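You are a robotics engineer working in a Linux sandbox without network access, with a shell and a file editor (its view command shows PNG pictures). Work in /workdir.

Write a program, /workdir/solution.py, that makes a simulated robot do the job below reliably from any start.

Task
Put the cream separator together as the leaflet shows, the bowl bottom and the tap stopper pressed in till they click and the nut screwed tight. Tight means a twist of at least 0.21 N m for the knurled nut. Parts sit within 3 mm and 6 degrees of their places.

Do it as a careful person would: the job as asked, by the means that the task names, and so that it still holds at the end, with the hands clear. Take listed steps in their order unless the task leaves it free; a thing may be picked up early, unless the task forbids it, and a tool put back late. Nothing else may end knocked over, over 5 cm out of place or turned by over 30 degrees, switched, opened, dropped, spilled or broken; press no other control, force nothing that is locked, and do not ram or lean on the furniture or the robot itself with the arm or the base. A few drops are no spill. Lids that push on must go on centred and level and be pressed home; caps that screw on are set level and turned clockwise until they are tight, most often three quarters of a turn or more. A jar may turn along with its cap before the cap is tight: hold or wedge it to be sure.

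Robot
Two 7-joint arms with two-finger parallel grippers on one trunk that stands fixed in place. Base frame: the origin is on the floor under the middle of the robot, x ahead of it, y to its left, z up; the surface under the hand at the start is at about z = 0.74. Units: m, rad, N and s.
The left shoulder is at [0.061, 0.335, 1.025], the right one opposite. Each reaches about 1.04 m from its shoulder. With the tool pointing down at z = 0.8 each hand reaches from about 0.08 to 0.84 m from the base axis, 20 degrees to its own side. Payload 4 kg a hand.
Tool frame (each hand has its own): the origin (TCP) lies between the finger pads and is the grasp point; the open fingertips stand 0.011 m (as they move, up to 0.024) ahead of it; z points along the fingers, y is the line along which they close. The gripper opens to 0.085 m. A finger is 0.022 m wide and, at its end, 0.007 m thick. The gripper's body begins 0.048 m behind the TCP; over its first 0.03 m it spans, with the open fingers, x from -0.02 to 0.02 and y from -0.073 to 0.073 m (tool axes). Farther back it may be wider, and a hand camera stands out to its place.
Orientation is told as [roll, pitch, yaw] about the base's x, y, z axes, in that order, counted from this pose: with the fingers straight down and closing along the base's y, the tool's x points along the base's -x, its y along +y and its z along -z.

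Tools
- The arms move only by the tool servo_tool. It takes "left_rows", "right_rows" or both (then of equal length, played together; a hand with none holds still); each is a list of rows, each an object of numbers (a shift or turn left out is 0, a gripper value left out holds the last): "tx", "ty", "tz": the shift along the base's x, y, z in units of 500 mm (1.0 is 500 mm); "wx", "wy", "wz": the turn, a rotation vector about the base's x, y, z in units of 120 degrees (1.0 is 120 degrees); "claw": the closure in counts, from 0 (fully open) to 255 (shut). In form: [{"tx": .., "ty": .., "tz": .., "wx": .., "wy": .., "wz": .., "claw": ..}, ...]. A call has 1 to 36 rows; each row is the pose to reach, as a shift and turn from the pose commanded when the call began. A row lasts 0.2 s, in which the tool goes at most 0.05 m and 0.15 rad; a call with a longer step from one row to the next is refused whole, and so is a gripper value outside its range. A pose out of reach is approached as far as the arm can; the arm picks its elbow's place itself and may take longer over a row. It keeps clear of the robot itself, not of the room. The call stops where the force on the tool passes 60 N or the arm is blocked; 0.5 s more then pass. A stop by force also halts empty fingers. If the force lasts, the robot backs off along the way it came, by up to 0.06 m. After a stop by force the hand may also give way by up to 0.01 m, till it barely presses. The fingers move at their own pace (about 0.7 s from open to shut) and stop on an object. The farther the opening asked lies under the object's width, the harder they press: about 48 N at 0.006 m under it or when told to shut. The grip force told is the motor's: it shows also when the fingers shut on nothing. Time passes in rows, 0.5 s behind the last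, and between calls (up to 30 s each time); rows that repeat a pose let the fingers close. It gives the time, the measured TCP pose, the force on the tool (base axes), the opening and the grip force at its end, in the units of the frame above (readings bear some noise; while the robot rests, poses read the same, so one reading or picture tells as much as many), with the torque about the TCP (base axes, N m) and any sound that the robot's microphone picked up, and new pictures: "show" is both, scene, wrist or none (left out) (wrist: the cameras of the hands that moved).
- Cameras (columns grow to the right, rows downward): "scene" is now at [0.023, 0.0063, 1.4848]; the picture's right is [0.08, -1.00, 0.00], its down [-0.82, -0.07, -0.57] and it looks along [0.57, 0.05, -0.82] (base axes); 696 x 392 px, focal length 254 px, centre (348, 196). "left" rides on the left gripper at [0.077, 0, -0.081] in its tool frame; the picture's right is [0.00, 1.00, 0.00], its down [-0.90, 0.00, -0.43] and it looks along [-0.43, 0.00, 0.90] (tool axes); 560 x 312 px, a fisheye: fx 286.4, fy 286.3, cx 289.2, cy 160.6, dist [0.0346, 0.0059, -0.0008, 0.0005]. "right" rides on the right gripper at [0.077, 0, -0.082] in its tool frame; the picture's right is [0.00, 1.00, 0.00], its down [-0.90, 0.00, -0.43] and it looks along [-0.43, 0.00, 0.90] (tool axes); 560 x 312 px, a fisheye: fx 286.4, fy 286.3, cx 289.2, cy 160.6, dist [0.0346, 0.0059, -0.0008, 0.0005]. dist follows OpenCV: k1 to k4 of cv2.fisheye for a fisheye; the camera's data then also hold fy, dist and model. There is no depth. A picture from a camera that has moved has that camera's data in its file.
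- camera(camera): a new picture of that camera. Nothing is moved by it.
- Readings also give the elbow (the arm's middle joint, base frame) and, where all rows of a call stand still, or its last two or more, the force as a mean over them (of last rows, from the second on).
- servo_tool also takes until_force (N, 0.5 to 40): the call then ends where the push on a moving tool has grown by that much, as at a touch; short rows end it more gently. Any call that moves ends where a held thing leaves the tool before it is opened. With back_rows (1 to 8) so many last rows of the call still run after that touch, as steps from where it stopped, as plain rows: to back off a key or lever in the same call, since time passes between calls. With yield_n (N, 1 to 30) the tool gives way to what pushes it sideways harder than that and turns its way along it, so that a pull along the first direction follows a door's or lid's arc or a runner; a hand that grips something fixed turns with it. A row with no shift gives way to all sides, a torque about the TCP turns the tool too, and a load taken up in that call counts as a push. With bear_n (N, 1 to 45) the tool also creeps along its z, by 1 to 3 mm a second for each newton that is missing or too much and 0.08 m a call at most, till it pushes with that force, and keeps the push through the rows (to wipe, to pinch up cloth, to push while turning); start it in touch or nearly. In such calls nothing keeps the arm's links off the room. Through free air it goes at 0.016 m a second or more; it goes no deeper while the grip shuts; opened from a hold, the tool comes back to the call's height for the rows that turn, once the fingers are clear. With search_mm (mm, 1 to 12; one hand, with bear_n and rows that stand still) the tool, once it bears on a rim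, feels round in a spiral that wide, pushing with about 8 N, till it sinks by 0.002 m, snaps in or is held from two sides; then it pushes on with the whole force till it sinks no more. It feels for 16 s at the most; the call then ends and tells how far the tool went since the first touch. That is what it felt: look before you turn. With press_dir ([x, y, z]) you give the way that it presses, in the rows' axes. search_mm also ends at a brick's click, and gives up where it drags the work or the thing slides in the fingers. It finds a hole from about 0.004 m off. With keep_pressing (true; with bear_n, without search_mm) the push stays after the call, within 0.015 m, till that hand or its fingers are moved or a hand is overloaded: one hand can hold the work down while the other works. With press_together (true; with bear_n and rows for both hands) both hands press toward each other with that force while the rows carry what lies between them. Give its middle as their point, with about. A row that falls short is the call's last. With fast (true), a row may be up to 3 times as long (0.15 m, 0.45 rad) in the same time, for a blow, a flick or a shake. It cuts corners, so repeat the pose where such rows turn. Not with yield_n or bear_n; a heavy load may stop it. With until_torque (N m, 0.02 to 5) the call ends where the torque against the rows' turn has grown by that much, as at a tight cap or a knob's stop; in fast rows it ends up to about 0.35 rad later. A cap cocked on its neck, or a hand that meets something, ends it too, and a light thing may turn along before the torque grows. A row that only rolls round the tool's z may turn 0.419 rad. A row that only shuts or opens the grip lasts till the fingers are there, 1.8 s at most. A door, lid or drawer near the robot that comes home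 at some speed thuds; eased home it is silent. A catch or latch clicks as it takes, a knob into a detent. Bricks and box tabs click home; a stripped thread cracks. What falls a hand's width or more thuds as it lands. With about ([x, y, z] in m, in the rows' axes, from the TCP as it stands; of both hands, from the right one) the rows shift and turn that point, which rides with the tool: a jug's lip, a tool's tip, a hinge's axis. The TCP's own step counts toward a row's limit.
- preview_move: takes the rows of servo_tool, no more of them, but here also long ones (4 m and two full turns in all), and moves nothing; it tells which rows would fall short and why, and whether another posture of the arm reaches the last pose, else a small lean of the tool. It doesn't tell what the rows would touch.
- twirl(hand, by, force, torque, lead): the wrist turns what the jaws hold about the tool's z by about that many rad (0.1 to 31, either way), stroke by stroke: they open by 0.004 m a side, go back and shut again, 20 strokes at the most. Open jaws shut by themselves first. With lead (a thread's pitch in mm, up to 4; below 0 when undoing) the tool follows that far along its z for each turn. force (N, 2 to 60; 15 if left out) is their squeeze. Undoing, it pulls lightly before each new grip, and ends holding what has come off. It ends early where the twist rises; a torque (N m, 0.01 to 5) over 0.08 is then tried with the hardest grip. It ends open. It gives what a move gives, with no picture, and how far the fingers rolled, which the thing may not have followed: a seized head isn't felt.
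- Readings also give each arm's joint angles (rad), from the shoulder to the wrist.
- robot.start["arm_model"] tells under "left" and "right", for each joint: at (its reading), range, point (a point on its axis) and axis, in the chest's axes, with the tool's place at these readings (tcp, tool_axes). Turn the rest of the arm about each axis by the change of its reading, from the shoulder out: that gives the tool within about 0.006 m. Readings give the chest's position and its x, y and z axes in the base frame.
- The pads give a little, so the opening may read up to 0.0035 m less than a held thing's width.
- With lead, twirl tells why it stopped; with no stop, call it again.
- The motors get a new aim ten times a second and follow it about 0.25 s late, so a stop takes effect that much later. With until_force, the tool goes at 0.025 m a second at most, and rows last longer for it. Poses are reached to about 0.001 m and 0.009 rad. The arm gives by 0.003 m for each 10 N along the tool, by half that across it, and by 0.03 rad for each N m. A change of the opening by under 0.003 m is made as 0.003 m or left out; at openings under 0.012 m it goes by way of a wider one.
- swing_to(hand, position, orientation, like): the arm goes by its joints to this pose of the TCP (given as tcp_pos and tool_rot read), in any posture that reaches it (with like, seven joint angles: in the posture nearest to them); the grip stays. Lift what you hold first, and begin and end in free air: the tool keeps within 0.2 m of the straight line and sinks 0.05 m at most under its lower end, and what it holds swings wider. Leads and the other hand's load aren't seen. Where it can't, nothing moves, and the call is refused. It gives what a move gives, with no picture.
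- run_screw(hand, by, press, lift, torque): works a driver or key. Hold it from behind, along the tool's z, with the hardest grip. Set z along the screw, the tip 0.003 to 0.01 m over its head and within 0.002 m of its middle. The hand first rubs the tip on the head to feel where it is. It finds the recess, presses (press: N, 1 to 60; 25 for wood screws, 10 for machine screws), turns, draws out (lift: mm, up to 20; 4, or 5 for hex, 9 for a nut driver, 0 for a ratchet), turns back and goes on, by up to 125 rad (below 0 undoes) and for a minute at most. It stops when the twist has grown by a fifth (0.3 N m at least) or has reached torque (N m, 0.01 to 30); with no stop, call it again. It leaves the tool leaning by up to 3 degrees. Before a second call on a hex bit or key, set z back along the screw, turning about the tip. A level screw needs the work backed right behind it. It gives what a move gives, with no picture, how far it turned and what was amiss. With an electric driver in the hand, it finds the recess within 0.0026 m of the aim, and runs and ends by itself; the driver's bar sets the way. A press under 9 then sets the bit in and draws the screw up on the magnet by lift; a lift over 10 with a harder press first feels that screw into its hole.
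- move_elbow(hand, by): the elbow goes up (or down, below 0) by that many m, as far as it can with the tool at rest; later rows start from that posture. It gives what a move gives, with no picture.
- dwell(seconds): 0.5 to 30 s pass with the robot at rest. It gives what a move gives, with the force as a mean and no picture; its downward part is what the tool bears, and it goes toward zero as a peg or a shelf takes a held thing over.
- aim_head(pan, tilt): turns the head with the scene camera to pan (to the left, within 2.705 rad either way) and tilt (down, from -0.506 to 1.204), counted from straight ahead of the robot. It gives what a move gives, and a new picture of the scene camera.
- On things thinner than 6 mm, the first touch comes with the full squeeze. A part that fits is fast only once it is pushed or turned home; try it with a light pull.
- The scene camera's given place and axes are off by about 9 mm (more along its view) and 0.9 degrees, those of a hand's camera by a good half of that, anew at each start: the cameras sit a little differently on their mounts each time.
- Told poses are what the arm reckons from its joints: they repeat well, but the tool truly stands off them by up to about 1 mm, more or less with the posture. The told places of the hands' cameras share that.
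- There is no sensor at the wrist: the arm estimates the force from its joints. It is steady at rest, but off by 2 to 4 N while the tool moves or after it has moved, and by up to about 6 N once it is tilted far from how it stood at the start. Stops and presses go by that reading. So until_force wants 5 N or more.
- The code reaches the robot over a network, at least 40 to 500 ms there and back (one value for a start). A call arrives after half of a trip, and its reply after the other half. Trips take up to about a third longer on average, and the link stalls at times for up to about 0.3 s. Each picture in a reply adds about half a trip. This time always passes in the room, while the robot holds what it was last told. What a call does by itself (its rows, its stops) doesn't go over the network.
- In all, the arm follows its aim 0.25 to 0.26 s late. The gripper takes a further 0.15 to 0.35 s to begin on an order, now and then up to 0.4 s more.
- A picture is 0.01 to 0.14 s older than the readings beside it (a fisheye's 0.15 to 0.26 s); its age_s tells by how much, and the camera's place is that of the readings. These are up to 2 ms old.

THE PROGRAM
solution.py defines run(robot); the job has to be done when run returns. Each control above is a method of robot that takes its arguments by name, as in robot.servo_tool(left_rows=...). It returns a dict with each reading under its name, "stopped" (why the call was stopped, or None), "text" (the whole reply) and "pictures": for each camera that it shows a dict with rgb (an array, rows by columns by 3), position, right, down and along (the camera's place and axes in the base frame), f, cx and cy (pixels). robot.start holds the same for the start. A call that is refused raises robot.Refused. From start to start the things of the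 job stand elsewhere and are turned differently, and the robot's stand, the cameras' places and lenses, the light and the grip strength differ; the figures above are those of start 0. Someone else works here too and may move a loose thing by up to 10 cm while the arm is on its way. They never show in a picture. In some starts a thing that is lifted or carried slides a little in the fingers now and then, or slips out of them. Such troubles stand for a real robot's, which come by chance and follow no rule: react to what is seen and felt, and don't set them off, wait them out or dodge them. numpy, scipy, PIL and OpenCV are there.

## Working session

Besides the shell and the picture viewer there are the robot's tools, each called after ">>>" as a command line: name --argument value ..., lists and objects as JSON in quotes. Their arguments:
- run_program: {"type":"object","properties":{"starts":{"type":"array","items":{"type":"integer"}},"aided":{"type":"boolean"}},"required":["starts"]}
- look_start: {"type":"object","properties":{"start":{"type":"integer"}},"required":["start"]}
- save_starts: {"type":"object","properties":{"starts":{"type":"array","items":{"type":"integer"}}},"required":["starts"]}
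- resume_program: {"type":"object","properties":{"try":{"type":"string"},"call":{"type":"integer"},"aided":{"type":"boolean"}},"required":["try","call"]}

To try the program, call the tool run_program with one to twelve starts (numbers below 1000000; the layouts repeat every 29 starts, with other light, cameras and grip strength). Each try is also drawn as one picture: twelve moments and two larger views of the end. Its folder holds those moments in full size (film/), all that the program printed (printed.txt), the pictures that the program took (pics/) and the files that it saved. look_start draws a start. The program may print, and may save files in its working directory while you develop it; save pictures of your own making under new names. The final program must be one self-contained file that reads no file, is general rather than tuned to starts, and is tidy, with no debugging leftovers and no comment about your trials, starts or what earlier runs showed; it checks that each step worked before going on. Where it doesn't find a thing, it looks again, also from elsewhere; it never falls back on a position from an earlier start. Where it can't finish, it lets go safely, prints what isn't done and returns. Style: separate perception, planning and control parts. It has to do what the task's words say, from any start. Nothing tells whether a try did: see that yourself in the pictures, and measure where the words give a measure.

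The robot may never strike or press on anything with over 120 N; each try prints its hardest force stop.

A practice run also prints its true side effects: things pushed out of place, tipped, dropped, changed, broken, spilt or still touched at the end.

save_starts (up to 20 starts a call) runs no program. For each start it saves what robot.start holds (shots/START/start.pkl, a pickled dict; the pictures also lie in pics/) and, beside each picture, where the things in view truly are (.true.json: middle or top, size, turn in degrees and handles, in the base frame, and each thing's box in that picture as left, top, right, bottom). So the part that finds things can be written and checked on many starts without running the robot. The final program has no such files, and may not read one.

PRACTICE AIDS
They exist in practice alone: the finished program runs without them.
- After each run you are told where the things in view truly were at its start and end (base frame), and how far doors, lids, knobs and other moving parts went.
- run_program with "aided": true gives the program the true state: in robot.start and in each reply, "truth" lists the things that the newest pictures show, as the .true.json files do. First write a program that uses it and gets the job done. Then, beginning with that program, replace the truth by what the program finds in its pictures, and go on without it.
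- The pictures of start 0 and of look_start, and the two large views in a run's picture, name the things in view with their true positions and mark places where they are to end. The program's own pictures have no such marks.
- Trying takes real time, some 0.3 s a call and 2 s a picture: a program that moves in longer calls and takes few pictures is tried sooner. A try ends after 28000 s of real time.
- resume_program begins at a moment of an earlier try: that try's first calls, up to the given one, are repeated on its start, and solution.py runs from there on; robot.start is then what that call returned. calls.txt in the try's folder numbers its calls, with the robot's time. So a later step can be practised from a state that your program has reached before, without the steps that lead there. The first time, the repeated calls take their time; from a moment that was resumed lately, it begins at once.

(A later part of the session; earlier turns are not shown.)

```bash
cd /workdir; cat src/c_camera.py src/d_tracking.py
```

```text
# ======================================================================================
# Perception: pictures, and fitting shapes to the edges in them
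# ======================================================================================

COLOUR_WINDOWS = {  # hue in degrees, saturation, value
    TEAL: ((148, 205), (0.14, 2), (0.12, 2)),
    WOOD: ((26, 64), (0.2, 0.64), (0.3, 2)),
    RED: ((-20, 17), (0.2, 2), (0.14, 2)),
    ORANGE: ((17, 38), (0.38, 2), (0.35, 2)),
    YELLOW: ((39, 60), (0.35, 2), (0.25, 2)),
    BRASS: ((35, 80), (0.25, 2), (0.12, 2)),
    BLUE: ((208, 245), (0.3, 2), (0.2, 2)),
    WHITE: ((-99, 399), (-1, 0.25), (0.42, 2)),
    STEEL: ((-99, 399), (-1, 0.22), (0.2, 2)),
    BLACK: ((-99, 399), (-1, 2), (-1, 0.27)),
    DARK: ((-99, 399), (-1, 0.35), (-1, 0.46)),
}
DIRECTIONS = 8


class View:
    """One picture of a hand camera, with the tool's pose and the camera's mount on the tool."""

    def __init__(self, picture, tool, mount, gap):
        self.rgb = np.ascontiguousarray(picture["rgb"]).astype(np.float32)
        self.focal = np.array([picture["f"], picture.get("fy", picture["f"])])
        self.middle = np.array([picture["cx"], picture["cy"]])
        self.distortion = np.array(picture["dist"], float)
        self.size = np.array(self.rgb.shape[1::-1])
        self.tool, self.mount, self.gap = tool, mount, gap

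    @property
    def camera(self):
        return self.tool @ self.mount

    def _bend(self, angle):
        k, square = self.distortion, angle * angle
        return 1 + square * (k[0] + square * (k[1] + square * (k[2] + square * k[3])))

    def project(self, points):
        q = self.camera.local(points)
        off_axis = np.hypot(q[..., 0], q[..., 1]) + 1e-12
        angle = np.minimum(np.arctan2(off_axis, q[..., 2]), 1.6)
        return self.middle + self.focal * q[..., :2] * (angle * self._bend(angle) / off_axis)[..., None]

    def slopes(self, points):
        """Pixels of the points, and how they change with each world coordinate (n x 2 x 3)."""
        pixels = self.project(points[:, None] + 1e-5 * np.vstack([np.zeros(3), np.eye(3)]))
        return pixels[:, 0], (pixels[:, 1:] - pixels[:, :1]).transpose(0, 2, 1) / 1e-5

    def rays(self, pixels):
        q = (np.asarray(pixels, float) - self.middle) / self.focal
        bent = np.linalg.norm(q, axis=-1, keepdims=True) + 1e-12
        angle = bent
        for _ in range(6):
            angle = bent / self._bend(angle)
        return np.concatenate([q / bent * np.sin(angle), np.cos(angle)], -1) @ self.camera.R.T

    def at_height(self, pixels, height):
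        eye, rays = self.camera.p, self.rays(pixels)
        return eye + rays * ((height - eye[2]) / np.minimum(rays[..., 2:], -1e-3))

    @cached_property
    def open_mask(self):
        """Pixels that the hand's own fingers do not cover."""
        mask = np.ones(self.size[::-1], np.uint8)
        for solid in finger_pads(self.gap) + finger_links(self.gap):
            outline = cv2.convexHull(self.project(self.tool.place(solid.corners(0.02))).astype(np.float32))
            cv2.fillConvexPoly(mask, np.round(outline).astype(np.int32), 0)
        return cv2.erode(mask, np.ones((7, 7), np.uint8), borderValue=0) > 0

    @cached_property
    def colours(self):
        """How well each pixel fits each colour, from 0 to 1 (colours x rows x columns)."""
        hue, saturation, value = cv2.split(cv2.cvtColor(cv2.GaussianBlur(self.rgb, (0, 0), 0.6) / 255,
                                                        cv2.COLOR_RGB2HSV))
        channels, soft = (np.where(hue > 300, hue - 360, hue), saturation, value), (8, 0.1, 0.12)
        return np.array([np.prod([np.clip(np.minimum(c - low, high - c) / width + 0.5, 0, 1)
                                  for c, (low, high), width in zip(channels, COLOUR_WINDOWS[colour], soft)], axis=0)
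                         for colour in range(len(COLOUR_WINDOWS))], np.float16)

    @cached_property
    def edge_maps(self):
        """How near each pixel is to an edge of each direction, from 0 to 1."""
        smooth = cv2.GaussianBlur(self.rgb, (0, 0), 0.7)
        gx, gy = (cv2.Sobel(smooth, cv2.CV_32F, *order, scale=1 / 8) for order in ((1, 0), (0, 1)))
        cos, sin = (gx * gx - gy * gy).sum(2), 2 * (gx * gy).sum(2)
        energy = np.hypot(cos, sin) + 1e-6
        strength = energy / (energy + 0.6 * (smooth.mean(2) + 30))
        maps = []
        for angle in np.arange(DIRECTIONS) * 2 * np.pi / DIRECTIONS:
            agreement = np.clip((cos * np.cos(angle) + sin * np.sin(angle)) / energy * 1.6 - 0.6, 0, 1)
            maps.append(cv2.GaussianBlur(cv2.dilate((strength * agreement).astype(np.float32), None), (0, 0), 0.8))
        return np.array(maps, np.float16)

    def masked(self, hidden):
        """The same view with some more pixels counted as covered."""
        view = copy.copy(self)
        view.colours, view.edge_maps, view.open_mask = self.colours, self.edge_maps, self.open_mask & ~hidden
        return view

    def index(self, pixels):
        """Row and column of the nearest pixels; what lies outside goes to the border."""
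        column, row = np.moveaxis(np.clip(np.round(pixels), 0, self.size - 1).astype(np.intp), -1, 0)
        return row, column

    def shows(self, pixels):
        return self.open_mask[self.index(pixels)]

    def sample(self, pixels):
        pixels = pixels.astype(np.float32)
        return cv2.remap(self.rgb, pixels[..., 0], pixels[..., 1], cv2.INTER_LINEAR, borderMode=cv2.BORDER_REPLICATE)


@dataclass
class Matches:
    """Edge points of a shape, each with the way to the picture's nearest edge."""

    points: np.ndarray
    slope: np.ndarray
    miss: np.ndarray
    strength: np.ndarray
    weight: np.ndarray

    def rows(self, about):
        """How the miss shrinks with a shift and a turn of the shape."""
        return np.c_[self.slope, np.cross(self.points - about, self.slope)]

    def trust(self, reach):
        return self.weight * self.strength / (1 + (self.miss / max(0.6, reach / 3)) ** 2)


def match_edges(view, thing, reach, others=(), by_colour=False, behind_fingers=True):
    """Looks across each visible edge of the thing, up to `reach` pixels, for an edge in the picture.

    By colour, only a step from the thing's own colour to another counts: coarse, but hard to mistake.
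    """
    eye, pose = view.camera.p, thing.pose
    points, tangents, out, weight, colour = thing.shape.edges(pose.local(eye))
    points, tangents, out = pose.place(points), tangents @ pose.R.T, out @ pose.R.T
    pixels, slopes = view.slopes(points)
    keep = view.shows(pixels) if behind_fingers else np.all((pixels > 3) & (pixels < view.size - 4), axis=1)
    if by_colour:
        keep &= weight == 1
    keep &= ~hidden_by(others, points, eye)
    if not keep.any():
        return Matches(np.zeros((0, 3)), np.zeros((0, 3)), *np.zeros((3, 0)))
    points, pixels, slopes, weight = points[keep], pixels[keep], slopes[keep], weight[keep]
    along = np.einsum("nij,nj->ni", slopes, tangents[keep])
    weight = weight * np.clip(np.linalg.norm(along, axis=1) * thing.shape.spacing / 3, 0, 1)
    along = unit(along)
    across = np.c_[along[:, 1], -along[:, 0]]
    across *= np.where(np.einsum("ni,nij,nj->n", across, slopes, out[keep]) < 0, -1, 1)[:, None]
    offsets = np.arange(-reach - 1, reach + 1.01, 0.5)
    line = pixels[:, None] + offsets[:, None] * across[:, None]
    if by_colour:
        inside, outside = (sum(view.colours[(colour[keep, None], *view.index(line + k * side * across[:, None]))]
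                               .astype(np.float32) for k in (0.7, 1.7, 2.7)) / 3 for side in (-1, 1))
        contrast = 40 * np.maximum(inside - outside, 0)[:, 1:-1] ** 2
    else:
        profile = sum(view.sample(line + k * along[:, None]) for k in (-1.2, 0, 1.2)) / 3
        brightness = profile.mean((1, 2))[:, None]
        contrast = np.linalg.norm(profile[:, 2:] - profile[:, :-2], axis=2) * np.sqrt(130 / (brightness + 30))
    left, middle, right = contrast[:, :-2], contrast[:, 1:-1], contrast[:, 2:]
    offsets = offsets[2:-2]
    strength = middle ** 2 / (middle ** 2 + 14 ** 2)
    merit = (middle >= left) * (middle >= right) * strength * middle ** 0.3 * np.exp(-(offsets / reach) ** 2)
    row, best = np.arange(len(points)), merit.argmax(1)
    left, middle, right = left[row, best], middle[row, best], right[row, best]
    miss = offsets[best] + 0.25 * np.clip((right - left) / (2 * middle - left - right + 1e-6), -1, 1)
    return Matches(points, np.einsum("ni,nij->nj", across, slopes), miss,
                   strength[row, best] * (merit[row, best] > 0), weight)


def stiffness(shift, twist, axes=np.eye(3), pivot=np.zeros(3)):
    """Information matrix of a pose that is known to these deviations along and about the axes.

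    The shift is that of a pivot, which is given from the shape's centre.
    """
    matrix, lever = np.zeros((6, 6)), np.eye(6)
    for block, deviation in ((slice(0, 3), shift), (slice(3, 6), twist)):
        matrix[block, block] = axes @ np.diag(np.broadcast_to(deviation, 3) ** -2.0) @ axes.T
    lever[:3, 3:] = np.cross(pivot, np.eye(3))
    return lever.T @ matrix @ lever


def nudged(pose, step, about):
    return pose.turned(turn(step[3:]), about).shifted(step[:3])


def offset_of(pose, reference, point):
    """The shift (of a point of the shape) and the turn that lead from the reference to the pose."""
    return np.r_[pose.place(point) - reference.place(point), rotvec_of(pose.R @ reference.R.T)]


EDGE_NOISE = 1.5
SIZE_DOUBT = 0.008


def fit(thing, views, prior, reaches=(6, 4, 3, 2, 2), others=(), anchor=None, by_colour=False):
    """Moves the thing so that its edges lie on those in the views, held back by the prior.

    Its size is left in some doubt, so that a slightly wrong outline does not tell the distance.
    """
    anchor, centre = anchor or thing.pose, thing.shape.centre
    thing = thing.at(thing.pose)
    for reach in reaches:
        about = thing.centre
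        matrix = block_diag(prior, SIZE_DOUBT ** -2)
        vector = np.r_[-prior @ offset_of(thing.pose, anchor, centre), 0]
        for view in views:
            matches = match_edges(view, thing, reach, others, by_colour)
            rows = np.c_[matches.rows(about), (matches.slope * (matches.points - about)).sum(1)]
            trust = matches.trust(reach) / EDGE_NOISE ** 2
            matrix += rows.T @ (rows * trust[:, None])
            vector += rows.T @ (trust * matches.miss)
        thing.pose = nudged(thing.pose, np.linalg.solve(matrix, vector)[:6], about)
    return thing


def edge_support(thing, views, others=()):
    """How many of the thing's edge points the views bear out, and how many are visible."""
    found = total = 0.0
    for view in views:
        matches = match_edges(view, thing, 2.5, others)
        found += (matches.weight * matches.strength * np.exp(-(matches.miss / 1.5) ** 2)).sum()
        total += matches.weight.sum()
    return found, total


def calibrate(mount, views, things, priors, finger_views, reaches=(24, 16, 12, 9, 7, 5, 5, 3, 2, 2, 2)):
    """Adjusts a camera's mount, in place, along with the things that its views show.

    The fingers tie the camera to the tool; things seen from several sides do the rest.
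    """
    anchors, told = [thing.pose for thing in things], Pose(mount.p, mount.R)
    blocks = [slice(6 * k, 6 * k + 6) for k in range(1 + len(things) + len(views))]
    wobble = np.zeros((len(views), 6))
    for reach in reaches:
        matrix, vector = np.zeros((blocks[-1].stop,) * 2), np.zeros(blocks[-1].stop)

        def hold(block, information, offset):
            matrix[block, block] += information
            vector[block] -= information @ offset

        def mount_rows(view, matches):
            return -matches.rows(view.camera.p) @ np.kron(np.eye(2), view.tool.R)

        def add(rows, matches, scale=1.0):
            trust = scale * matches.trust(reach) / EDGE_NOISE ** 2
            matrix[:] += rows.T @ (rows * trust[:, None])
            vector[:] += rows.T @ (trust * matches.miss)

        hold(blocks[0], stiffness(5 * MM, 0.01), offset_of(mount, told, np.zeros(3)))
        for block, thing, prior, anchor in zip(blocks[1:], things, priors, anchors):
            hold(block, prior, offset_of(thing.pose, anchor, thing.shape.centre))
        for view in finger_views:
            fingers = Thing("fingers", Shape(finger_pads(view.gap), plain=finger_links(view.gap)), view.tool)
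            fingers.shape.spacing = 1.5 * MM
            matches = match_edges(view, fingers, reach, by_colour=reach > 4, behind_fingers=False)
            rows = np.zeros((len(matches.miss), len(vector)))
            rows[:, blocks[0]] = mount_rows(view, matches)
            add(rows, matches, 0.15 / len(finger_views))
        for k, view in enumerate(views):
            own = blocks[1 + len(things) + k]
            hold(own, stiffness(0.3 * MM, 0.001), wobble[k])
            told_tool, view.tool = view.tool, nudged(view.tool, wobble[k], view.tool.p)
            for block, thing in zip(blocks[1:], things):
                matches = match_edges(view, thing, reach, [t for t in things if t is not thing], reach > 4)
                rows = np.zeros((len(matches.miss), len(vector)))
                rows[:, blocks[0]] = mount_rows(view, matches)
                rows[:, block] = matches.rows(thing.centre)
                rows[:, own] = -matches.rows(view.tool.p)
                add(rows, matches)
            view.tool = told_tool
        step = np.linalg.solve(matrix, vector).reshape(-1, 6)
        moved = nudged(mount, step[0], mount.p)
        mount.p, mount.R = moved.p, moved.R
        for thing, change in zip(things, step[1:]):
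            thing.pose = nudged(thing.pose, change, thing.centre)
        wobble += step[1 + len(things):]
        for view in (*views, *finger_views):
            vars(view).pop("open_mask", None)
    return wobble


# ======================================================================================
# Perception: keeping track of the parts
# ======================================================================================

PLAIN = 0.62  # the score from which no better fit is looked for
SURE = 0.42  # the score from which a fit counts as a find
CHANCE = 0.34  # the score that a wrong fit may reach in clutter
BOARD_PLACES = {"cone disc": [(*peg, 21.5) for peg in DISC_PEGS], "necked disc": [(*NECKED_PEG, 21.5)],
                "rubber ring": [(44, -90, 20)]}
RESTING_TILTS = {  # in the order in which the parts are searched for: the most telling first
    "milk tank": (0,), "skim milk spout": (0,), "cream spout": (0,), "float chamber": (0,), "bowl hood": (0, 12),
    "milk distributor": (0, 20), "milk float": (0,), "tap stopper": (87, 78, 99), "bowl bottom": (111, 117, 105),
    "knurled nut": (0,), "necked disc": (0,), "rubber ring": (0,), "cone disc": (0,)}


def all_tilts(name):
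    return range(0, 91 if name == "rubber ring" else 181, 10 if SHAPES[name].radius > 0.045 else 15)


def alike(a, b, distance, angle):
    return a.name == b.name and np.linalg.norm(a.centre - b.centre) < distance and angle_between(
        a.pose.axis, b.pose.axis) < angle


def fit_resting(thing, views, others, spread=3 * MM):
    """Fits a part that lies somewhere: level on the table or the board, if the views allow that."""
    free = judge(fit(thing, views, stiffness(spread, 20 * spread), others=others), views, others)
    floors = TABLE + MM * np.array([0, 10, *(z for *_, z in BOARD_PLACES.get(thing.name, ()))])
    floor = floors[np.abs(floors - free.pose.p[2]).argmin()]
    if free.pose.tilt > 8 * DEG or abs(floor - free.pose.p[2]) > 4 * MM:
        return free
    flat = thing.at(Pose([*free.pose.p[:2], floor], turn_z(free.pose.yaw)))
    flat = fit(flat, views, stiffness((spread, spread, 0.2 * MM), (0.002, 0.002, 0.1)), (4, 3, 2, 2), others)
    return flat if judge(flat, views, others).score > 0.92 * free.score else free


def fit_fallen(thing, views, others):
    """Fits a part that may lie in any way: near its first estimate, or the other way up."""
    poses = [thing.pose]
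    if thing.shape.symmetric and thing.name != "rubber ring":
        poses.append(thing.pose.turned(turn(np.pi * thing.pose.R[:, 0]), thing.centre))
    starts = [pose.raised(rise * MM) for pose in poses for rise in (0, -6, 6)]
    rough = [fit(thing.at(pose), views, stiffness(6 * MM, 0.15), (12, 8, 6), others) for pose in starts]
    return max((fit_resting(found, views, others) for found in rough), key=lambda found: found.score)


def fit_held(grasped, view, others):
    """Finds a part in the fingers: where it was grasped or, if the view says so, where it has slid to.

    Poses are taken and given in the tool's frame. Returns the part and whether it has slid.
    """
    tool = view.tool
    expected = grasped.at(tool @ grasped.pose)
    down = -UP + tool.R[:, 1] * tool.R[2, 1]
    edge_count = edge_support(expected, [view], others)[1] + 5

    def attempt(pose, shift, pivot, reaches):
        prior = stiffness((shift, 0.5 * MM, shift), (0.03, pivot, 0.02), tool.R, tool.p - expected.centre)
        thing = fit(grasped.at(pose), [view], prior, reaches, others)
        found, total = edge_support(thing, [view], others)
        thing.score = CHANCE + (found - CHANCE * (total + 5)) / edge_count
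        return thing

    def slipped(slide, pivot):
        guess = expected.pose.turned(turn(tool.R[:, 1] * pivot * DEG), tool.p).shifted(slide * MM * down)
        thing = attempt(guess, 2 * MM, 0.08, (10, 7, 5, 3, 2, 2))
        thing.score -= min(0.004 * slide + 0.002 * abs(pivot), 0.1)
        return thing

    best = steady = attempt(expected.pose, 0.35 * MM, 0.015, (7, 5, 3, 2, 2))
    for slides, pivots in (((0, 4, 8), (0, -9, 9, -20, 20)), ((0, 7, 14, 22), (0, -30, 30, -45, 45, -60, 60))):
        rival = max((slipped(*pair) for pair in itertools.product(slides, pivots)), key=lambda thing: thing.score)
        if rival.score > max(steady.score + 0.1, best.score, CHANCE):
            best = rival
        if best.score > SURE:
            break
    best.pose = tool.inverse() @ best.pose
    return best, best is not steady


def fit_seated(thing, views, others):
    """Finds a part that was put on its seat: there, or caught somewhere above or beside it."""
    shifts = [rise * UP for rise in (0, -4, 4, 8, 12, 17)] + [6 * level(angle) + 2 * UP for angle in range(6)]
    best = None
    for shift in shifts:
        found = fit(thing.at(thing.pose.shifted(shift * MM)), views, stiffness(2 * MM, 0.05), others=others)
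        judge(found, views, others).score -= 0.05 * shift.any()
        best = found if best is None or found.score > best.score else best
    if not best.shape.symmetric and spout_score(best, views, others) < CHANCE:
        turned = with_spout(best, views, others)
        best = judge(turned, views, others) if spout_score(turned, views, others) > SURE else best
    return best


class Scene:
    """The fixtures and the parts, as they were last seen.

    Parts are `loose`, `mounted`, or `missing` from where they were. `misses` are where fingers closed on nothing.
    """

    def __init__(self, base, views):
        self.base, self.table = base, table_top(views)
        flat = stiffness((0.02, 0.02, MM), (0.001, 0.001, 0.1))
        board = fit(find_fixture("board", views, np.arange(0, 360, 4) * DEG), views, flat, (8, 5, 3), [base],
                    by_colour=True)
        self.board = fit(board, views, flat, (3, 2, 2), [base])
        self.leaflet = find_fixture("leaflet", views, np.arange(-46, 47, 2) * DEG)
        self.loose, self.mounted, self.missing, self.misses = [], [], [], []
        for name, places in BOARD_PLACES.items():
            for place in places:
                expected = Thing(name, SHAPES[name], Pose(self.board.pose.place(np.multiply(place, MM))))
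                found = fit_resting(expected, views, [base], 2 * MM)
                self.loose += [found] * (found.score > CHANCE)
        for name, tilts in RESTING_TILTS.items():
            if sum(thing.name == name for thing in self.loose) < len(BOARD_PLACES.get(name, [name])):
                found = self.search(name, views, OpenGround, self.table, tilts)
                if found and found.score > SURE:
                    self.loose.append(fit_resting(found, views, self.around(found)))

    @property
    def things(self):
        return [self.base, self.board, self.leaflet, *self.mounted, *self.loose]

    def around(self, thing):
        """What may hide the thing. The board lies under the parts and hides none of them."""
        return [other for other in self.things if other is not thing and other is not self.board
                and np.linalg.norm(other.centre - thing.centre) < other.shape.radius + thing.shape.radius + 0.15]

    def is_new(self, thing):
        return not (any(alike(thing, other, 2.5 * MM, 10 * DEG) for other in self.things)
                    or sum(alike(thing, other, 5 * MM, 15 * DEG) for other in self.misses) > 1)

    def search(self, name, views, ground, region, tilts):
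        """The likeliest pose of a part in a region, on one kind of ground, or None."""
        return search(name, views, self.things, ground(views, self.things, region), tilts, self.is_new)

    def bears_out(self, thing, views):
        """Whether the views show the thing by edges that no other thing explains."""
        others = self.around(thing)
        fresh = judge(thing.at(thing.pose), [without_edges(view, others) for view in views], others)
        return min(thing.score, 1.25 * fresh.score) > SURE and self.is_new(thing)

    def confirm(self, thing, views, latest):
        """Brings a loose thing's pose up to date. It counts as missing if the latest views show that it has gone."""
        others = self.around(thing)
        joint = fit_resting(thing, views, others)
        for found in (joint, fit(joint, latest, stiffness(1.5 * MM, 0.02), (8, 6, 4, 3, 2, 2), others)):
            borne_out, visible = edge_support(found, latest, others)
            if borne_out > CHANCE * (visible + 5):
                thing.pose, thing.score = found.pose, joint.score
                return
        if visible > 40 * len(latest):
            self.lose(thing)

    def lose(self, thing):
        self.loose.remove(thing)
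        self.missing.append(thing)
```

```bash
cd /workdir; cat src/d_search.py src/e_kinematics.py src/g_control.py
```

```text
# ======================================================================================
# Perception: finding things on the table
# ======================================================================================

TABLE = 0.74
CELL = 3 * MM
GRID = np.stack(np.mgrid[0.2:1.15:CELL, -0.8:0.8:CELL], -1)
MARGIN = 40

STENCILS = {  # colour, height, weight, and a patch's middle and half sizes (mm)
    "base": [(RED, 96, 2.0, (0, 0, 43, 43)), (RED, 96, -1.0, (0, 0, 80, 80)), (STEEL, 96, 0.5, (0, 0, 6, 6)),
             (WOOD, 78, 0.5, (111, 48, 22, 7)), (WOOD, 78, -0.5, (111, 48, 35, 30)),
             *((RED, 10, 0.15, (x, y, 9, 9)) for x in (-62, 62) for y in (-57, 57))],
    "board": [(WOOD, 10, 2.0, (0, 0, 172, 130)), (TEAL, 10, -3.0, (0, 0, 172, 130)), (TEAL, 10, 3.0, (0, 0, 195, 153)),
              (BLUE, 30, 0.1, (*NECKED_PEG, 18, 18))],
    "leaflet": [(WHITE, 0, 1.0, (40, 0, 40, 210)), (TEAL, 0, -1.0, (20, 0, 20, 210)), (TEAL, 0, 0.7, (-15, 0, 15, 210)),
                (TEAL, 0, 0.2, (10, 230, 20, 15)), (TEAL, 0, 0.2, (10, -230, 20, 15))],
}


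def cell_of(points):
    """Row and column of the map under the points."""
    return tuple(np.clip(np.round((points[:, :2] - GRID[0, 0]) / CELL).astype(int), 0, np.array(GRID.shape[:2]) - 1).T)


def near_cells(point, radius):
    return np.linalg.norm(GRID - point[:2], axis=2) < radius


def plan_view(views, layers, height, unseen=0.0):
    """A map of the table from above: each view's layer, taken to lie at a height over the table."""
    points = np.dstack([GRID, np.full(GRID.shape[:2], TABLE + height)])
    total, weight = np.zeros((2, *GRID.shape[:2]), np.float32)
    for view, layer in zip(views, layers):
        index = view.index(view.project(points))
        share = view.open_mask[index] * unit(view.camera.p - points)[..., 2] ** 6
        total += share * layer[index]
        weight += share
    return (total + 1e-3 * unseen) / (weight + 1e-3)


def find_fixture(name, views, yaws):
    """Lays the fixture's stencil over maps of the colours, and returns it where it fits best."""
    maps = {key: plan_view(views, [view.colours[key[0]] for view in views], key[1] * MM)[::2, ::2]
            for key in {entry[:2] for entry in STENCILS[name]}}
    size = int(np.ceil((np.linalg.norm(SHAPES[name].hull[:, :2], axis=1).max() + 0.04) / (2 * CELL)))
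    offsets = np.stack(np.mgrid[-size:size + 1, -size:size + 1], -1) * 2 * CELL / MM
    best = Thing(name, SHAPES[name], Pose(), -np.inf)
    for yaw in yaws:
        local, kernels = offsets @ turn_z(yaw)[:2, :2], dict.fromkeys(maps, 0)
        for colour, height, weight, patch in STENCILS[name]:
            inside = np.clip((patch[2:] - np.abs(local - patch[:2])).min(-1) / 6 + 0.5, 0, 1)
            kernels[colour, height] += weight * inside / inside.sum()
        score = sum(cv2.filter2D(maps[key], -1, kernels[key], borderType=cv2.BORDER_CONSTANT) for key in maps)
        if score.max() > best.score:
            best.pose = Pose([*GRID[::2, ::2].reshape(-1, 2)[score.argmax()], TABLE], turn_z(yaw))
            best.score = float(score.max())
    return best


def table_top(views):
    """Which cells of the map lie on the table."""
    teal = plan_view(views, [view.colours[TEAL] for view in views], 0.0) > 0.6
    teal = cv2.morphologyEx(teal.astype(np.uint8), cv2.MORPH_OPEN, np.ones((5, 5), np.uint8))
    _, labels, stats, _ = cv2.connectedComponentsWithStats(cv2.dilate(teal, np.ones((15, 15), np.uint8)))
    cells = cv2.findNonZero(teal * (labels == 1 + stats[1:, cv2.CC_STAT_AREA].argmax()))
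    return cv2.erode(cv2.fillConvexPoly(np.zeros_like(teal), cv2.convexHull(cells), 1), None, iterations=5) > 0


def outline(view, pose, solid):
    pixels = view.project(pose.place(solid.corners(15 * MM)))
    return np.round(cv2.convexHull(pixels.astype(np.float32))).astype(np.int32)


def unexplained(view, known):
    """The view without the known things, and how much each pixel looks like a part on the table or board."""
    covered, board = np.zeros((2, *view.size[::-1]), np.uint8)
    for thing in known:
        for solid in thing.shape.solids:
            slab = thing.name == "board" and solid in thing.shape.seen
            cv2.fillConvexPoly(board if slab else covered, outline(view, thing.pose, solid), 1)
    ground = np.maximum(view.colours[TEAL], view.colours[WOOD] * cv2.dilate(board, None, iterations=2))
    busy = np.sort(view.edge_maps[::2], axis=0)[-2:].mean(0) * (cv2.morphologyEx(
        board, cv2.MORPH_GRADIENT, None, iterations=4) == 0)
    hidden = cv2.dilate(covered | ~view.open_mask, None, iterations=2) > 0
    return view.masked(hidden), np.maximum(1 - ground, np.clip(3 * busy - 0.6, 0, 1))


def without_edges(view, known):
    """The view without the edges of the known things."""
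    eye, told = view.camera.p, np.zeros(view.size[::-1], np.uint8)
    for thing in known:
        points, tangents, *_ = thing.shape.edges(thing.pose.local(eye), 3 * MM)
        points, along = thing.pose.place(points), tangents @ thing.pose.R.T * max(2 * MM, thing.shape.radius / 25)
        seen = ~hidden_by([other for other in known if other is not thing], points, eye)
        strokes = view.project(np.stack([points - along, points + along], 1)[seen])
        cv2.polylines(told, list(np.round(strokes).astype(np.int32)), False, 1, 3)
    return view.masked(told > 0)


def colour_support(thing, views, others=()):
    """The share of the thing's visible skin that has its colour in the views."""
    found = total = 0.0
    for view in views:
        points, colour = thing.shape.visible_skin(thing.pose.local(view.camera.p))
        points = thing.pose.place(points)
        pixels = view.project(points)
        seen = view.shows(pixels) & ~hidden_by(others, points, view.camera.p)
        found += view.colours[(colour, *view.index(pixels))][seen].sum(dtype=float)
        total += seen.sum()
    return found / (total + 2)


def merit(edges, colour):
    return edges * (0.4 + 0.6 * np.minimum(colour / 0.5, 1))


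def rate_places(shape, R, places, views):
    """How well the shape, turned by R, fits the views with its centre at each of some nearby places."""
    sums, middle = np.zeros((4, len(places))), places.mean(0)
    pose = Pose(middle - R @ shape.centre, R)
    for view in views:
        eye = pose.local(view.camera.p)
        points, tangents, _, weight, _ = shape.edges(eye, 2.5 * shape.spacing)
        skin, colour = shape.visible_skin(eye, 24)
        points, skin = pose.place(points), pose.place(skin)
        along = view.project(points + MM * tangents @ R.T) - view.project(points)
        direction = np.round(np.arctan2(-along[:, 0], along[:, 1]) / np.pi * DIRECTIONS).astype(int) % DIRECTIONS
        for k, (spots, layers, layer, share) in enumerate(((points, view.edge_maps, direction, weight),
                                                           (skin, view.colours, colour, 1.0))):
            index = view.index(view.project(spots + (places - middle)[:, None]))
            seen = view.open_mask[index] * share
            sums[2 * k] += (layers[(layer, *index)] * seen).sum(1)
            sums[2 * k + 1] += seen.sum(1) + 0.2 * np.sum(share * np.ones(len(spots)))
    return merit(sums[0] / (sums[1] + 1e-9), sums[2] / (sums[3] + 1e-9))


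def orientations(shape, tilts):
    for tilt in tilts:
        count = max(1, round(2 * np.pi * min(shape.radius, 0.07) * np.sin(tilt * DEG) / (7 * MM)))
        for yaw in np.arange(count) * 2 * np.pi / count:
            yield turn_z(yaw) @ turn_y(tilt * DEG)


def best_views(views, point, radius, count):
    """The numbers of the views that show most of the surroundings of a point, and from steeply above."""
    around = point + 0.7 * radius * np.array([level(angle) for angle in range(6)])
    worth = [(view.shows(view.project(around)).mean() + 1e-3) * unit(view.camera.p - point)[2] ** 3
             / np.linalg.norm(view.camera.p - point) for view in views]
    return [k for k in np.argsort(worth)[::-1][:count] if worth[k] >= 0.15 * max(worth)]


def judge(thing, views, others):
    """Scores the thing by how well the views bear it out."""
    found, total = edge_support(thing, views, others)
    thing.score = float(merit(found / (total + 5), colour_support(thing, views, others)))
    return thing


def clashes(thing, others, depth=9 * MM):
    near = [o for o in others if np.linalg.norm(o.centre - thing.centre) < o.shape.radius + thing.shape.radius]
    hull = thing.pose.place(thing.shape.hull)
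    return hull[:, 2].min() < TABLE - depth or any(other.distance(hull).min() < -depth for other in near)


def underside(shape, R):
    """The cells that the turned shape covers, counted from its centre, and how far it reaches down in each."""
    points = (shape.dense - shape.centre) @ R.T
    points = points[np.argsort(points[:, 2])]
    cells = np.round(points[:, :2] * 0.9 / CELL).astype(int)
    _, lowest = np.unique(cells @ (1000, 1), return_index=True)
    return cells[lowest], -points[lowest, 2]


class OpenGround:
    """Where a part may lie on the table or the board: wherever the views show something unexplained."""

    def __init__(self, views, known, region):
        self.views, odd = zip(*(unexplained(view, known) for view in views))
        clutter = cv2.GaussianBlur(plan_view(self.views, odd, 12 * MM, unseen=0.4), (0, 0), 1)
        clutter = cv2.morphologyEx(clutter, cv2.MORPH_OPEN, None)
        self.region, self.clutter = region, np.pad(clutter, MARGIN)
        self.clearance = cv2.distanceTransform((clutter < 0.6).astype(np.uint8), cv2.DIST_L2, 3) * CELL

    def places(self, shape, R):
        cells = np.argwhere(self.region & (self.clearance < 0.7 * shape.radius))
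        footprint, depth = underside(shape, R)
        spots = cells[:, None] + footprint[::len(footprint) // 60 + 1] + MARGIN
        seeds = GRID[tuple(cells[self.clutter[spots[..., 0], spots[..., 1]].mean(1) > 0.6].T)]
        return np.vstack([np.c_[seeds, np.full(len(seeds), TABLE + floor + depth.max())] for floor in (0, 10 * MM)])


class Ledges:
    """Where a part may lie on, in or half under the known things."""

    def __init__(self, views, known, region):
        self.views = [without_edges(view, known) for view in views]
        top, taken = np.full(GRID.shape[:2], TABLE), np.zeros(GRID.shape[:2], np.uint8)
        for thing in known:
            if thing.name != "leaflet":
                points = thing.pose.place(thing.shape.dense)
                np.maximum.at(top, cell_of(points), points[:, 2])
                taken[cell_of(points)] |= thing.name != "board"
        cells = np.argwhere(region & (cv2.dilate(taken, None, iterations=3) > 0))
        self.cells, self.top = cells[cells.sum(1) % 2 == 0], np.pad(top, MARGIN, constant_values=TABLE)

    def places(self, shape, R):
        footprint, depth = underside(shape, R)
        some = slice(None, None, len(footprint) // 400 + 1)
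        spots = self.cells[:, None] + footprint[some] + MARGIN
        resting = (self.top[spots[..., 0], spots[..., 1]] + depth[some]).max(1)
        seeds, low = GRID[tuple(self.cells.T)], TABLE + 10 * MM + depth.max()
        beneath = (resting > low + 0.03) & (shape.radius < 0.04)
        return np.vstack([np.c_[seeds, resting], np.c_[seeds, np.full(len(seeds), low)][beneath]])


def spout_score(thing, views, others):
    return judge(Thing(thing.name, thing.shape.spout, thing.pose), views, [*others, thing]).score


def with_spout(thing, views, others):
    """The thing, turned about its own axis to where the views show its spout."""
    poses = [thing.pose @ Pose(R=turn_z(angle)) for angle in np.arange(0, 360, 6) * DEG]
    poses.sort(key=lambda pose: -colour_support(Thing(thing.name, thing.shape.spout, pose), views, others))
    fits = [fit(thing.at(pose), views, stiffness(3 * MM, 0.06), others=others) for pose in poses[:6]]
    return max(fits, key=lambda found: spout_score(found, views, others))


def search(name, views, known, ground, tilts, is_new):
    """The best candidate for a loose part, tried in the given tilts at the places that the ground allows."""
    shape, hits, found, tried = SHAPES[name].body, [], [], []
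    for R in orientations(shape, tilts):
        places = ground.places(shape, R)
        while len(places):
            in_tile = (np.abs(places - places[0] - (0.04, 0, 0)) < (0.06, 0.06, 0.05)).all(1)
            tile, places = places[in_tile], places[~in_tile]
            near = [ground.views[k] for k in best_views(ground.views, tile.mean(0), shape.radius, 3)]
            rating = rate_places(shape, R, tile, near)
            hits.append((rating.max(), Pose(tile[rating.argmax()] - R @ shape.centre, R)))
    for _, pose in sorted(hits, key=lambda hit: -hit[0]):
        thing = Thing(name, shape, pose)
        twins = [other for other in tried if np.linalg.norm(thing.centre - other.centre) < 0.03]
        if len(tried) < 16 and len(twins) < 8 and sum(
                angle_between(pose.axis, twin.pose.axis) < 30 * DEG for twin in twins) < 3:
            tried.append(thing)
            chosen = best_views(ground.views, thing.centre, shape.radius, 4)
            near = [views[k] for k in chosen]
            thing = fit(thing, near, stiffness(6 * MM, 0.15), others=known)
            if is_new(thing) and not clashes(thing, known):
                fresh = judge(thing, [ground.views[k] for k in chosen], known).score
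                judge(thing, near, known).score = min(thing.score, 1.25 * fresh)
                found.append((thing, near))
    if not found:
        return None
    thing, near = max(found, key=lambda pair: pair[0].score)
    if shape is not SHAPES[name]:
        thing.pose = with_spout(Thing(name, SHAPES[name], thing.pose), near, known).pose
    return Thing(name, SHAPES[name], thing.pose, thing.score)


# ======================================================================================
# Planning: what the arms reach
# ======================================================================================

TOOL_DOWN = np.diag([-1.0, 1.0, -1.0])


def tool_axes(camera_side, lean=0.0):
    """Tool orientation with the camera toward a heading and the fingers leaning toward that side."""
    return turn_z(camera_side + np.pi) @ turn_y(lean) @ TOOL_DOWN


def rows_between(a, b, step=0.04, twist=0.13):
    """How many rows of a servo call it takes to get from one pose to another."""
    return max(np.linalg.norm(b.p - a.p) / step, np.linalg.norm(rotvec_of(b.R @ a.R.T)) / twist)


def glide(start, end, step=0.04, twist=0.13):
    """Poses on the straight way from one pose to another."""
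    rotvec, count = rotvec_of(end.R @ start.R.T), int(rows_between(start, end, step, twist)) + 1
    return [Pose(start.p + (end.p - start.p) * k / count, turn(rotvec * k / count) @ start.R)
            for k in range(1, count)] + [end]


class Kinematics:
    """One arm's joints, from the model that the robot tells."""

    STRETCH = 0.734

    def __init__(self, model, chest):
        points = chest.place(model["point"])
        self.shoulder = np.r_[points[0, :2], points[1, 2]]
        self.upper = np.linalg.norm(points[3] - points[1])
        self.fore = np.linalg.norm(points[5] - points[3])
        self.hand = np.linalg.norm(chest.place(model["tcp"]) - points[5])
        self.mirror = np.sign(np.dot(model["axis"][6], model["tool_axes"][2]))

    def upright_posture(self, p, R):
        """Joint angles with the elbow at its highest, for one or many tool poses, and the arm's stretch."""
        z, y = R[..., 2], R[..., 1]
        line = p - self.hand * z - self.shoulder
        stretch = np.linalg.norm(line, axis=-1)
        d = np.clip(stretch, 0.15, self.upper + self.fore - 1e-4)
        pan, out = np.arctan2(line[..., 1], line[..., 0]), np.hypot(line[..., 0], line[..., 1])
        lift = np.arctan2(out, line[..., 2]) - np.arccos((self.upper ** 2 + d * d - self.fore ** 2)
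                                                         / (2 * self.upper * d))
        bend = np.arccos((d * d - self.upper ** 2 - self.fore ** 2) / (2 * self.upper * self.fore))
        slope = lift + bend
        fore = np.stack([np.sin(slope) * np.cos(pan), np.sin(slope) * np.sin(pan), np.cos(slope)], -1)
        hinge, wrist = np.stack([-np.sin(pan), np.cos(pan), 0 * pan], -1), unit(np.cross(fore, z))

        def about(axis, a, b):
            return np.arctan2((np.cross(a, b) * axis).sum(-1), (a * b).sum(-1))

        joints = [-self.mirror * pan, lift, 0 * pan, bend, self.mirror * about(fore, hinge, wrist),
                  np.arccos(np.clip((fore * z).sum(-1), -1, 1)), self.mirror * about(z, -wrist, y)]
        return np.stack(joints, -1), stretch

    def tool_pose(self, joints):
        """The tool's pose in a posture with the elbow at its highest."""
        pan, lift, _, bend, roll, pitch, spin = joints * [-self.mirror, 1, 1, 1, self.mirror, 1, self.mirror]
        upper, fore = (np.sin(slope) * level(pan) + np.cos(slope) * UP for slope in (lift, lift + bend))
        wrist = turn(fore * roll) @ level(pan + np.pi / 2)
        z = turn(wrist * pitch) @ fore
        y = turn(z * spin) @ -wrist
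        return Pose(self.shoulder + self.upper * upper + self.fore * fore + self.hand * z, np.c_[np.cross(y, z), y, z])

    def sweep(self, start, end):
        """Poses on the way from one pose to another when all joints turn evenly."""
        (a, _), (b, _) = self.upright_posture(start.p, start.R), self.upright_posture(end.p, end.R)
        shares = np.linspace(0, 1, 13)
        poses = [self.tool_pose(a + (b - a) * share) for share in shares]
        rows = np.cumsum([0] + [rows_between(*pair) + 1e-6 for pair in zip(poses, poses[1:])])
        shares = np.interp(np.linspace(0, rows[-1], int(rows[-1]) + 2), rows, shares)
        return [self.tool_pose(a + (b - a) * share) for share in shares[1:-1]] + [end]

    def strain(self, p, R):
        """How awkward tool poses are for the arm: 0 at ease, infinite where out of reach."""
        joints, stretch = self.upright_posture(p, R)
        _, lift, _, bend, roll, pitch, spin = np.moveaxis(joints, -1, 0)
        overs = ((stretch - 0.68) / 0.04, (bend - 2.15) / 0.25, (pitch - 1.75) / 0.2, (0.45 - pitch) / 0.25,
                 (np.abs(spin) - 2.4) / 0.35, (np.abs(roll) - 1.9) / 0.6, (0.2 - lift) / 0.3)
        cost = sum(np.maximum(over, 0) ** 2 for over in overs)
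        beyond = (stretch > self.STRETCH) | (bend > 2.47) | (pitch > 2.0) | (np.abs(spin) > 2.95) | (
            np.abs(roll) > 2.8)
        return np.where(beyond, np.inf, cost)

    def within_reach(self, pose, stretch=0.715):
        """The pose, drawn level toward the shoulder if it lies too far out."""
        line = pose.p - self.hand * pose.axis - self.shoulder
        out = np.hypot(line[0], line[1])
        allowed = np.sqrt(max(stretch ** 2 - line[2] ** 2, 0.01))
        return pose.shifted(min(0.0, allowed - out) * level(heading(line)))

    def eased(self, pose, height):
        """The pose lifted to a height, and drawn in or leaned outward as far as the arm needs."""
        lifted = pose.raised(height - pose.p[2])
        outward = level(heading(pose.p - self.shoulder) - np.pi / 2)
        for lean in np.arange(0, 45, 5) * DEG:
            leaned = lifted.turned(turn(outward * lean), lifted.p)
            if np.isfinite(self.strain(leaned.p, leaned.R)):
                return leaned
        return self.within_reach(lifted)

    def forearm(self, pose):
        """Where the forearm lies at a tool pose: the wrist, with z toward the elbow."""
        (pan, lift, *_), _ = self.upright_posture(pose.p, pose.R)
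        elbow = self.shoulder + self.upper * (np.sin(lift) * level(-self.mirror * pan) + np.cos(lift) * UP)
        wrist = pose.p - self.hand * pose.axis
        return Pose(wrist, turn(swing(UP, elbow - wrist)))

    def can_follow(self, path):
        """Whether the arm gets along the path without meeting a limit or flipping its wrist."""
        p, R = np.array([pose.p for pose in path]), np.array([pose.R for pose in path])
        joints, _ = self.upright_posture(p, R)
        return np.isfinite(self.strain(p, R)[2:]).all() and np.abs(np.diff(joints, axis=0)).max(initial=0) < 0.9


# ======================================================================================
# Control
# ======================================================================================

class Rig:
    """The robot, its latest readings and its two arms."""

    def __init__(self, robot):
        self.robot = robot
        self.readings = dict(robot.start)
        self.fastened = False
        self.arms = {hand: Arm(self, hand) for hand in HANDS}

    def call(self, tool, **arguments):
        reply = getattr(self.robot, tool)(**arguments)
        self.readings.update(reply)
        self.fastened |= any(line.startswith("heard") and ("snap" in line or "click" in line)
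                            for line in reply["text"].splitlines())
        return reply


class Arm:
    """One arm with its gripper and camera.

    `aim` is the pose that it was last told to hold; `offset` is what its readings lack to agree with the other arm's.
    """

    def __init__(self, rig, hand):
        self.rig, self.hand, self.offset = rig, hand, np.zeros(3)
        start = rig.readings
        chest = Pose(start["chest position"], np.array(start["chest axes"]).T)
        self.kinematics = Kinematics(start["arm_model"][hand], chest)
        self.side = 1 if hand == "left" else -1
        picture = start["pictures"][hand]
        axes = Rotation.from_matrix(np.c_[picture["right"], picture["down"], picture["along"]]).as_matrix()
        self.mount = self.pose.inverse() @ Pose(picture["position"], axes)
        self.aim = self.pose
        self.parking = Pose((0.47, 0.5 * self.side, TABLE + 0.4), tool_axes(0, 15 * DEG))

    def read(self, name):
        return np.array(self.rig.readings[f"{self.hand}_{name}"], float)

    @property
    def pose(self):
        return Pose(self.read("tcp_pos") + self.offset,
                    Rotation.from_euler("xyz", self.read("tool_rot")).as_matrix() @ TOOL_DOWN)

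    @property
    def gap(self):
        return float(self.read("finger_gap"))

    @property
    def twisted(self):
        """Whether the upper arm has wound itself far from the posture that is planned with."""
        return np.abs(self.read("joint angles")[[0, 2]]).max() > 2.1

    def play(self, poses, gap=None, **options):
        """One call of rows through the poses."""
        rows = []
        for pose in poses:
            shift, twist = (pose.p - self.aim.p) / 0.5, rotvec_of(pose.R @ self.aim.R.T) / (120 * DEG)
            rows.append(dict(zip(("tx", "ty", "tz", "wx", "wy", "wz"), map(float, (*shift, *twist)))))
            if gap is not None:
                rows[-1]["claw"] = int(np.clip(round(255 * (1 - gap / MAX_GAP)), 0, 255))
        reply = self.rig.call("servo_tool", **{f"{self.hand}_rows": rows}, **options)
        astray = np.linalg.norm(self.pose.p - poses[-1].p) > 8 * MM or np.linalg.norm(
            rotvec_of(self.pose.R @ poses[-1].R.T)) > 0.06
        self.aim = self.pose if reply["stopped"] or astray or "bear_n" in options else poses[-1]

    def follow(self, path, gap=None, **options):
        """Goes along a path, in as many calls as it takes. Tells whether it got to the end."""
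        while path:
            count = 0
            while count < min(36, len(path)) and np.linalg.norm(rotvec_of(path[count].R @ self.aim.R.T)) < 2.4:
                count += 1
            part, path = path[:count], path[count:]
            self.play(part, gap, **options)
            if self.aim is not part[-1]:
                return False
        return True

    def move(self, goal, gap=None, step=0.04, **options):
        return self.follow(glide(self.aim, goal, step), gap, **options)

    def grip(self, gap):
        self.play([self.aim], gap)

    def rest(self):
        self.play([self.aim] * 2)

    def bear(self, force, rows=3, **options):
        """Pushes straight down with a force. The arm gives twice as much along the tool as across it."""
        way = unit(-UP - self.aim.axis * self.aim.axis[2])
        self.play([self.aim] * rows, bear_n=force, press_dir=way.tolist(), **options)

    def twirl(self, angle, torque, lead):
        """Turns what the fingers hold clockwise, stroke by stroke. Tells why it stopped, if it did."""
        reply = self.rig.call("twirl", hand=self.hand, by=angle, force=20, torque=torque, lead=lead / MM)
        self.aim = self.pose
        return reply["stopped"] or ""

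    def swing_to(self, goal):
        """Goes by the joints to the goal, in the posture with the elbow up."""
        like, _ = self.kinematics.upright_posture(goal.p, goal.R)
        try:
            self.rig.call("swing_to", hand=self.hand, position=(goal.p - self.offset).tolist(), like=like.tolist(),
                          orientation=Rotation.from_matrix(goal.R @ TOOL_DOWN).as_euler("xyz").tolist())
        except self.rig.robot.Refused:
            return False
        self.aim = goal if np.linalg.norm(self.pose.p - goal.p) < 3 * MM else self.pose
        return self.aim is goal

    def look(self):
        self.rest()
        picture = self.rig.call("camera", camera=self.hand)["pictures"][self.hand]
        return View(picture, self.pose, self.mount, self.gap)
```

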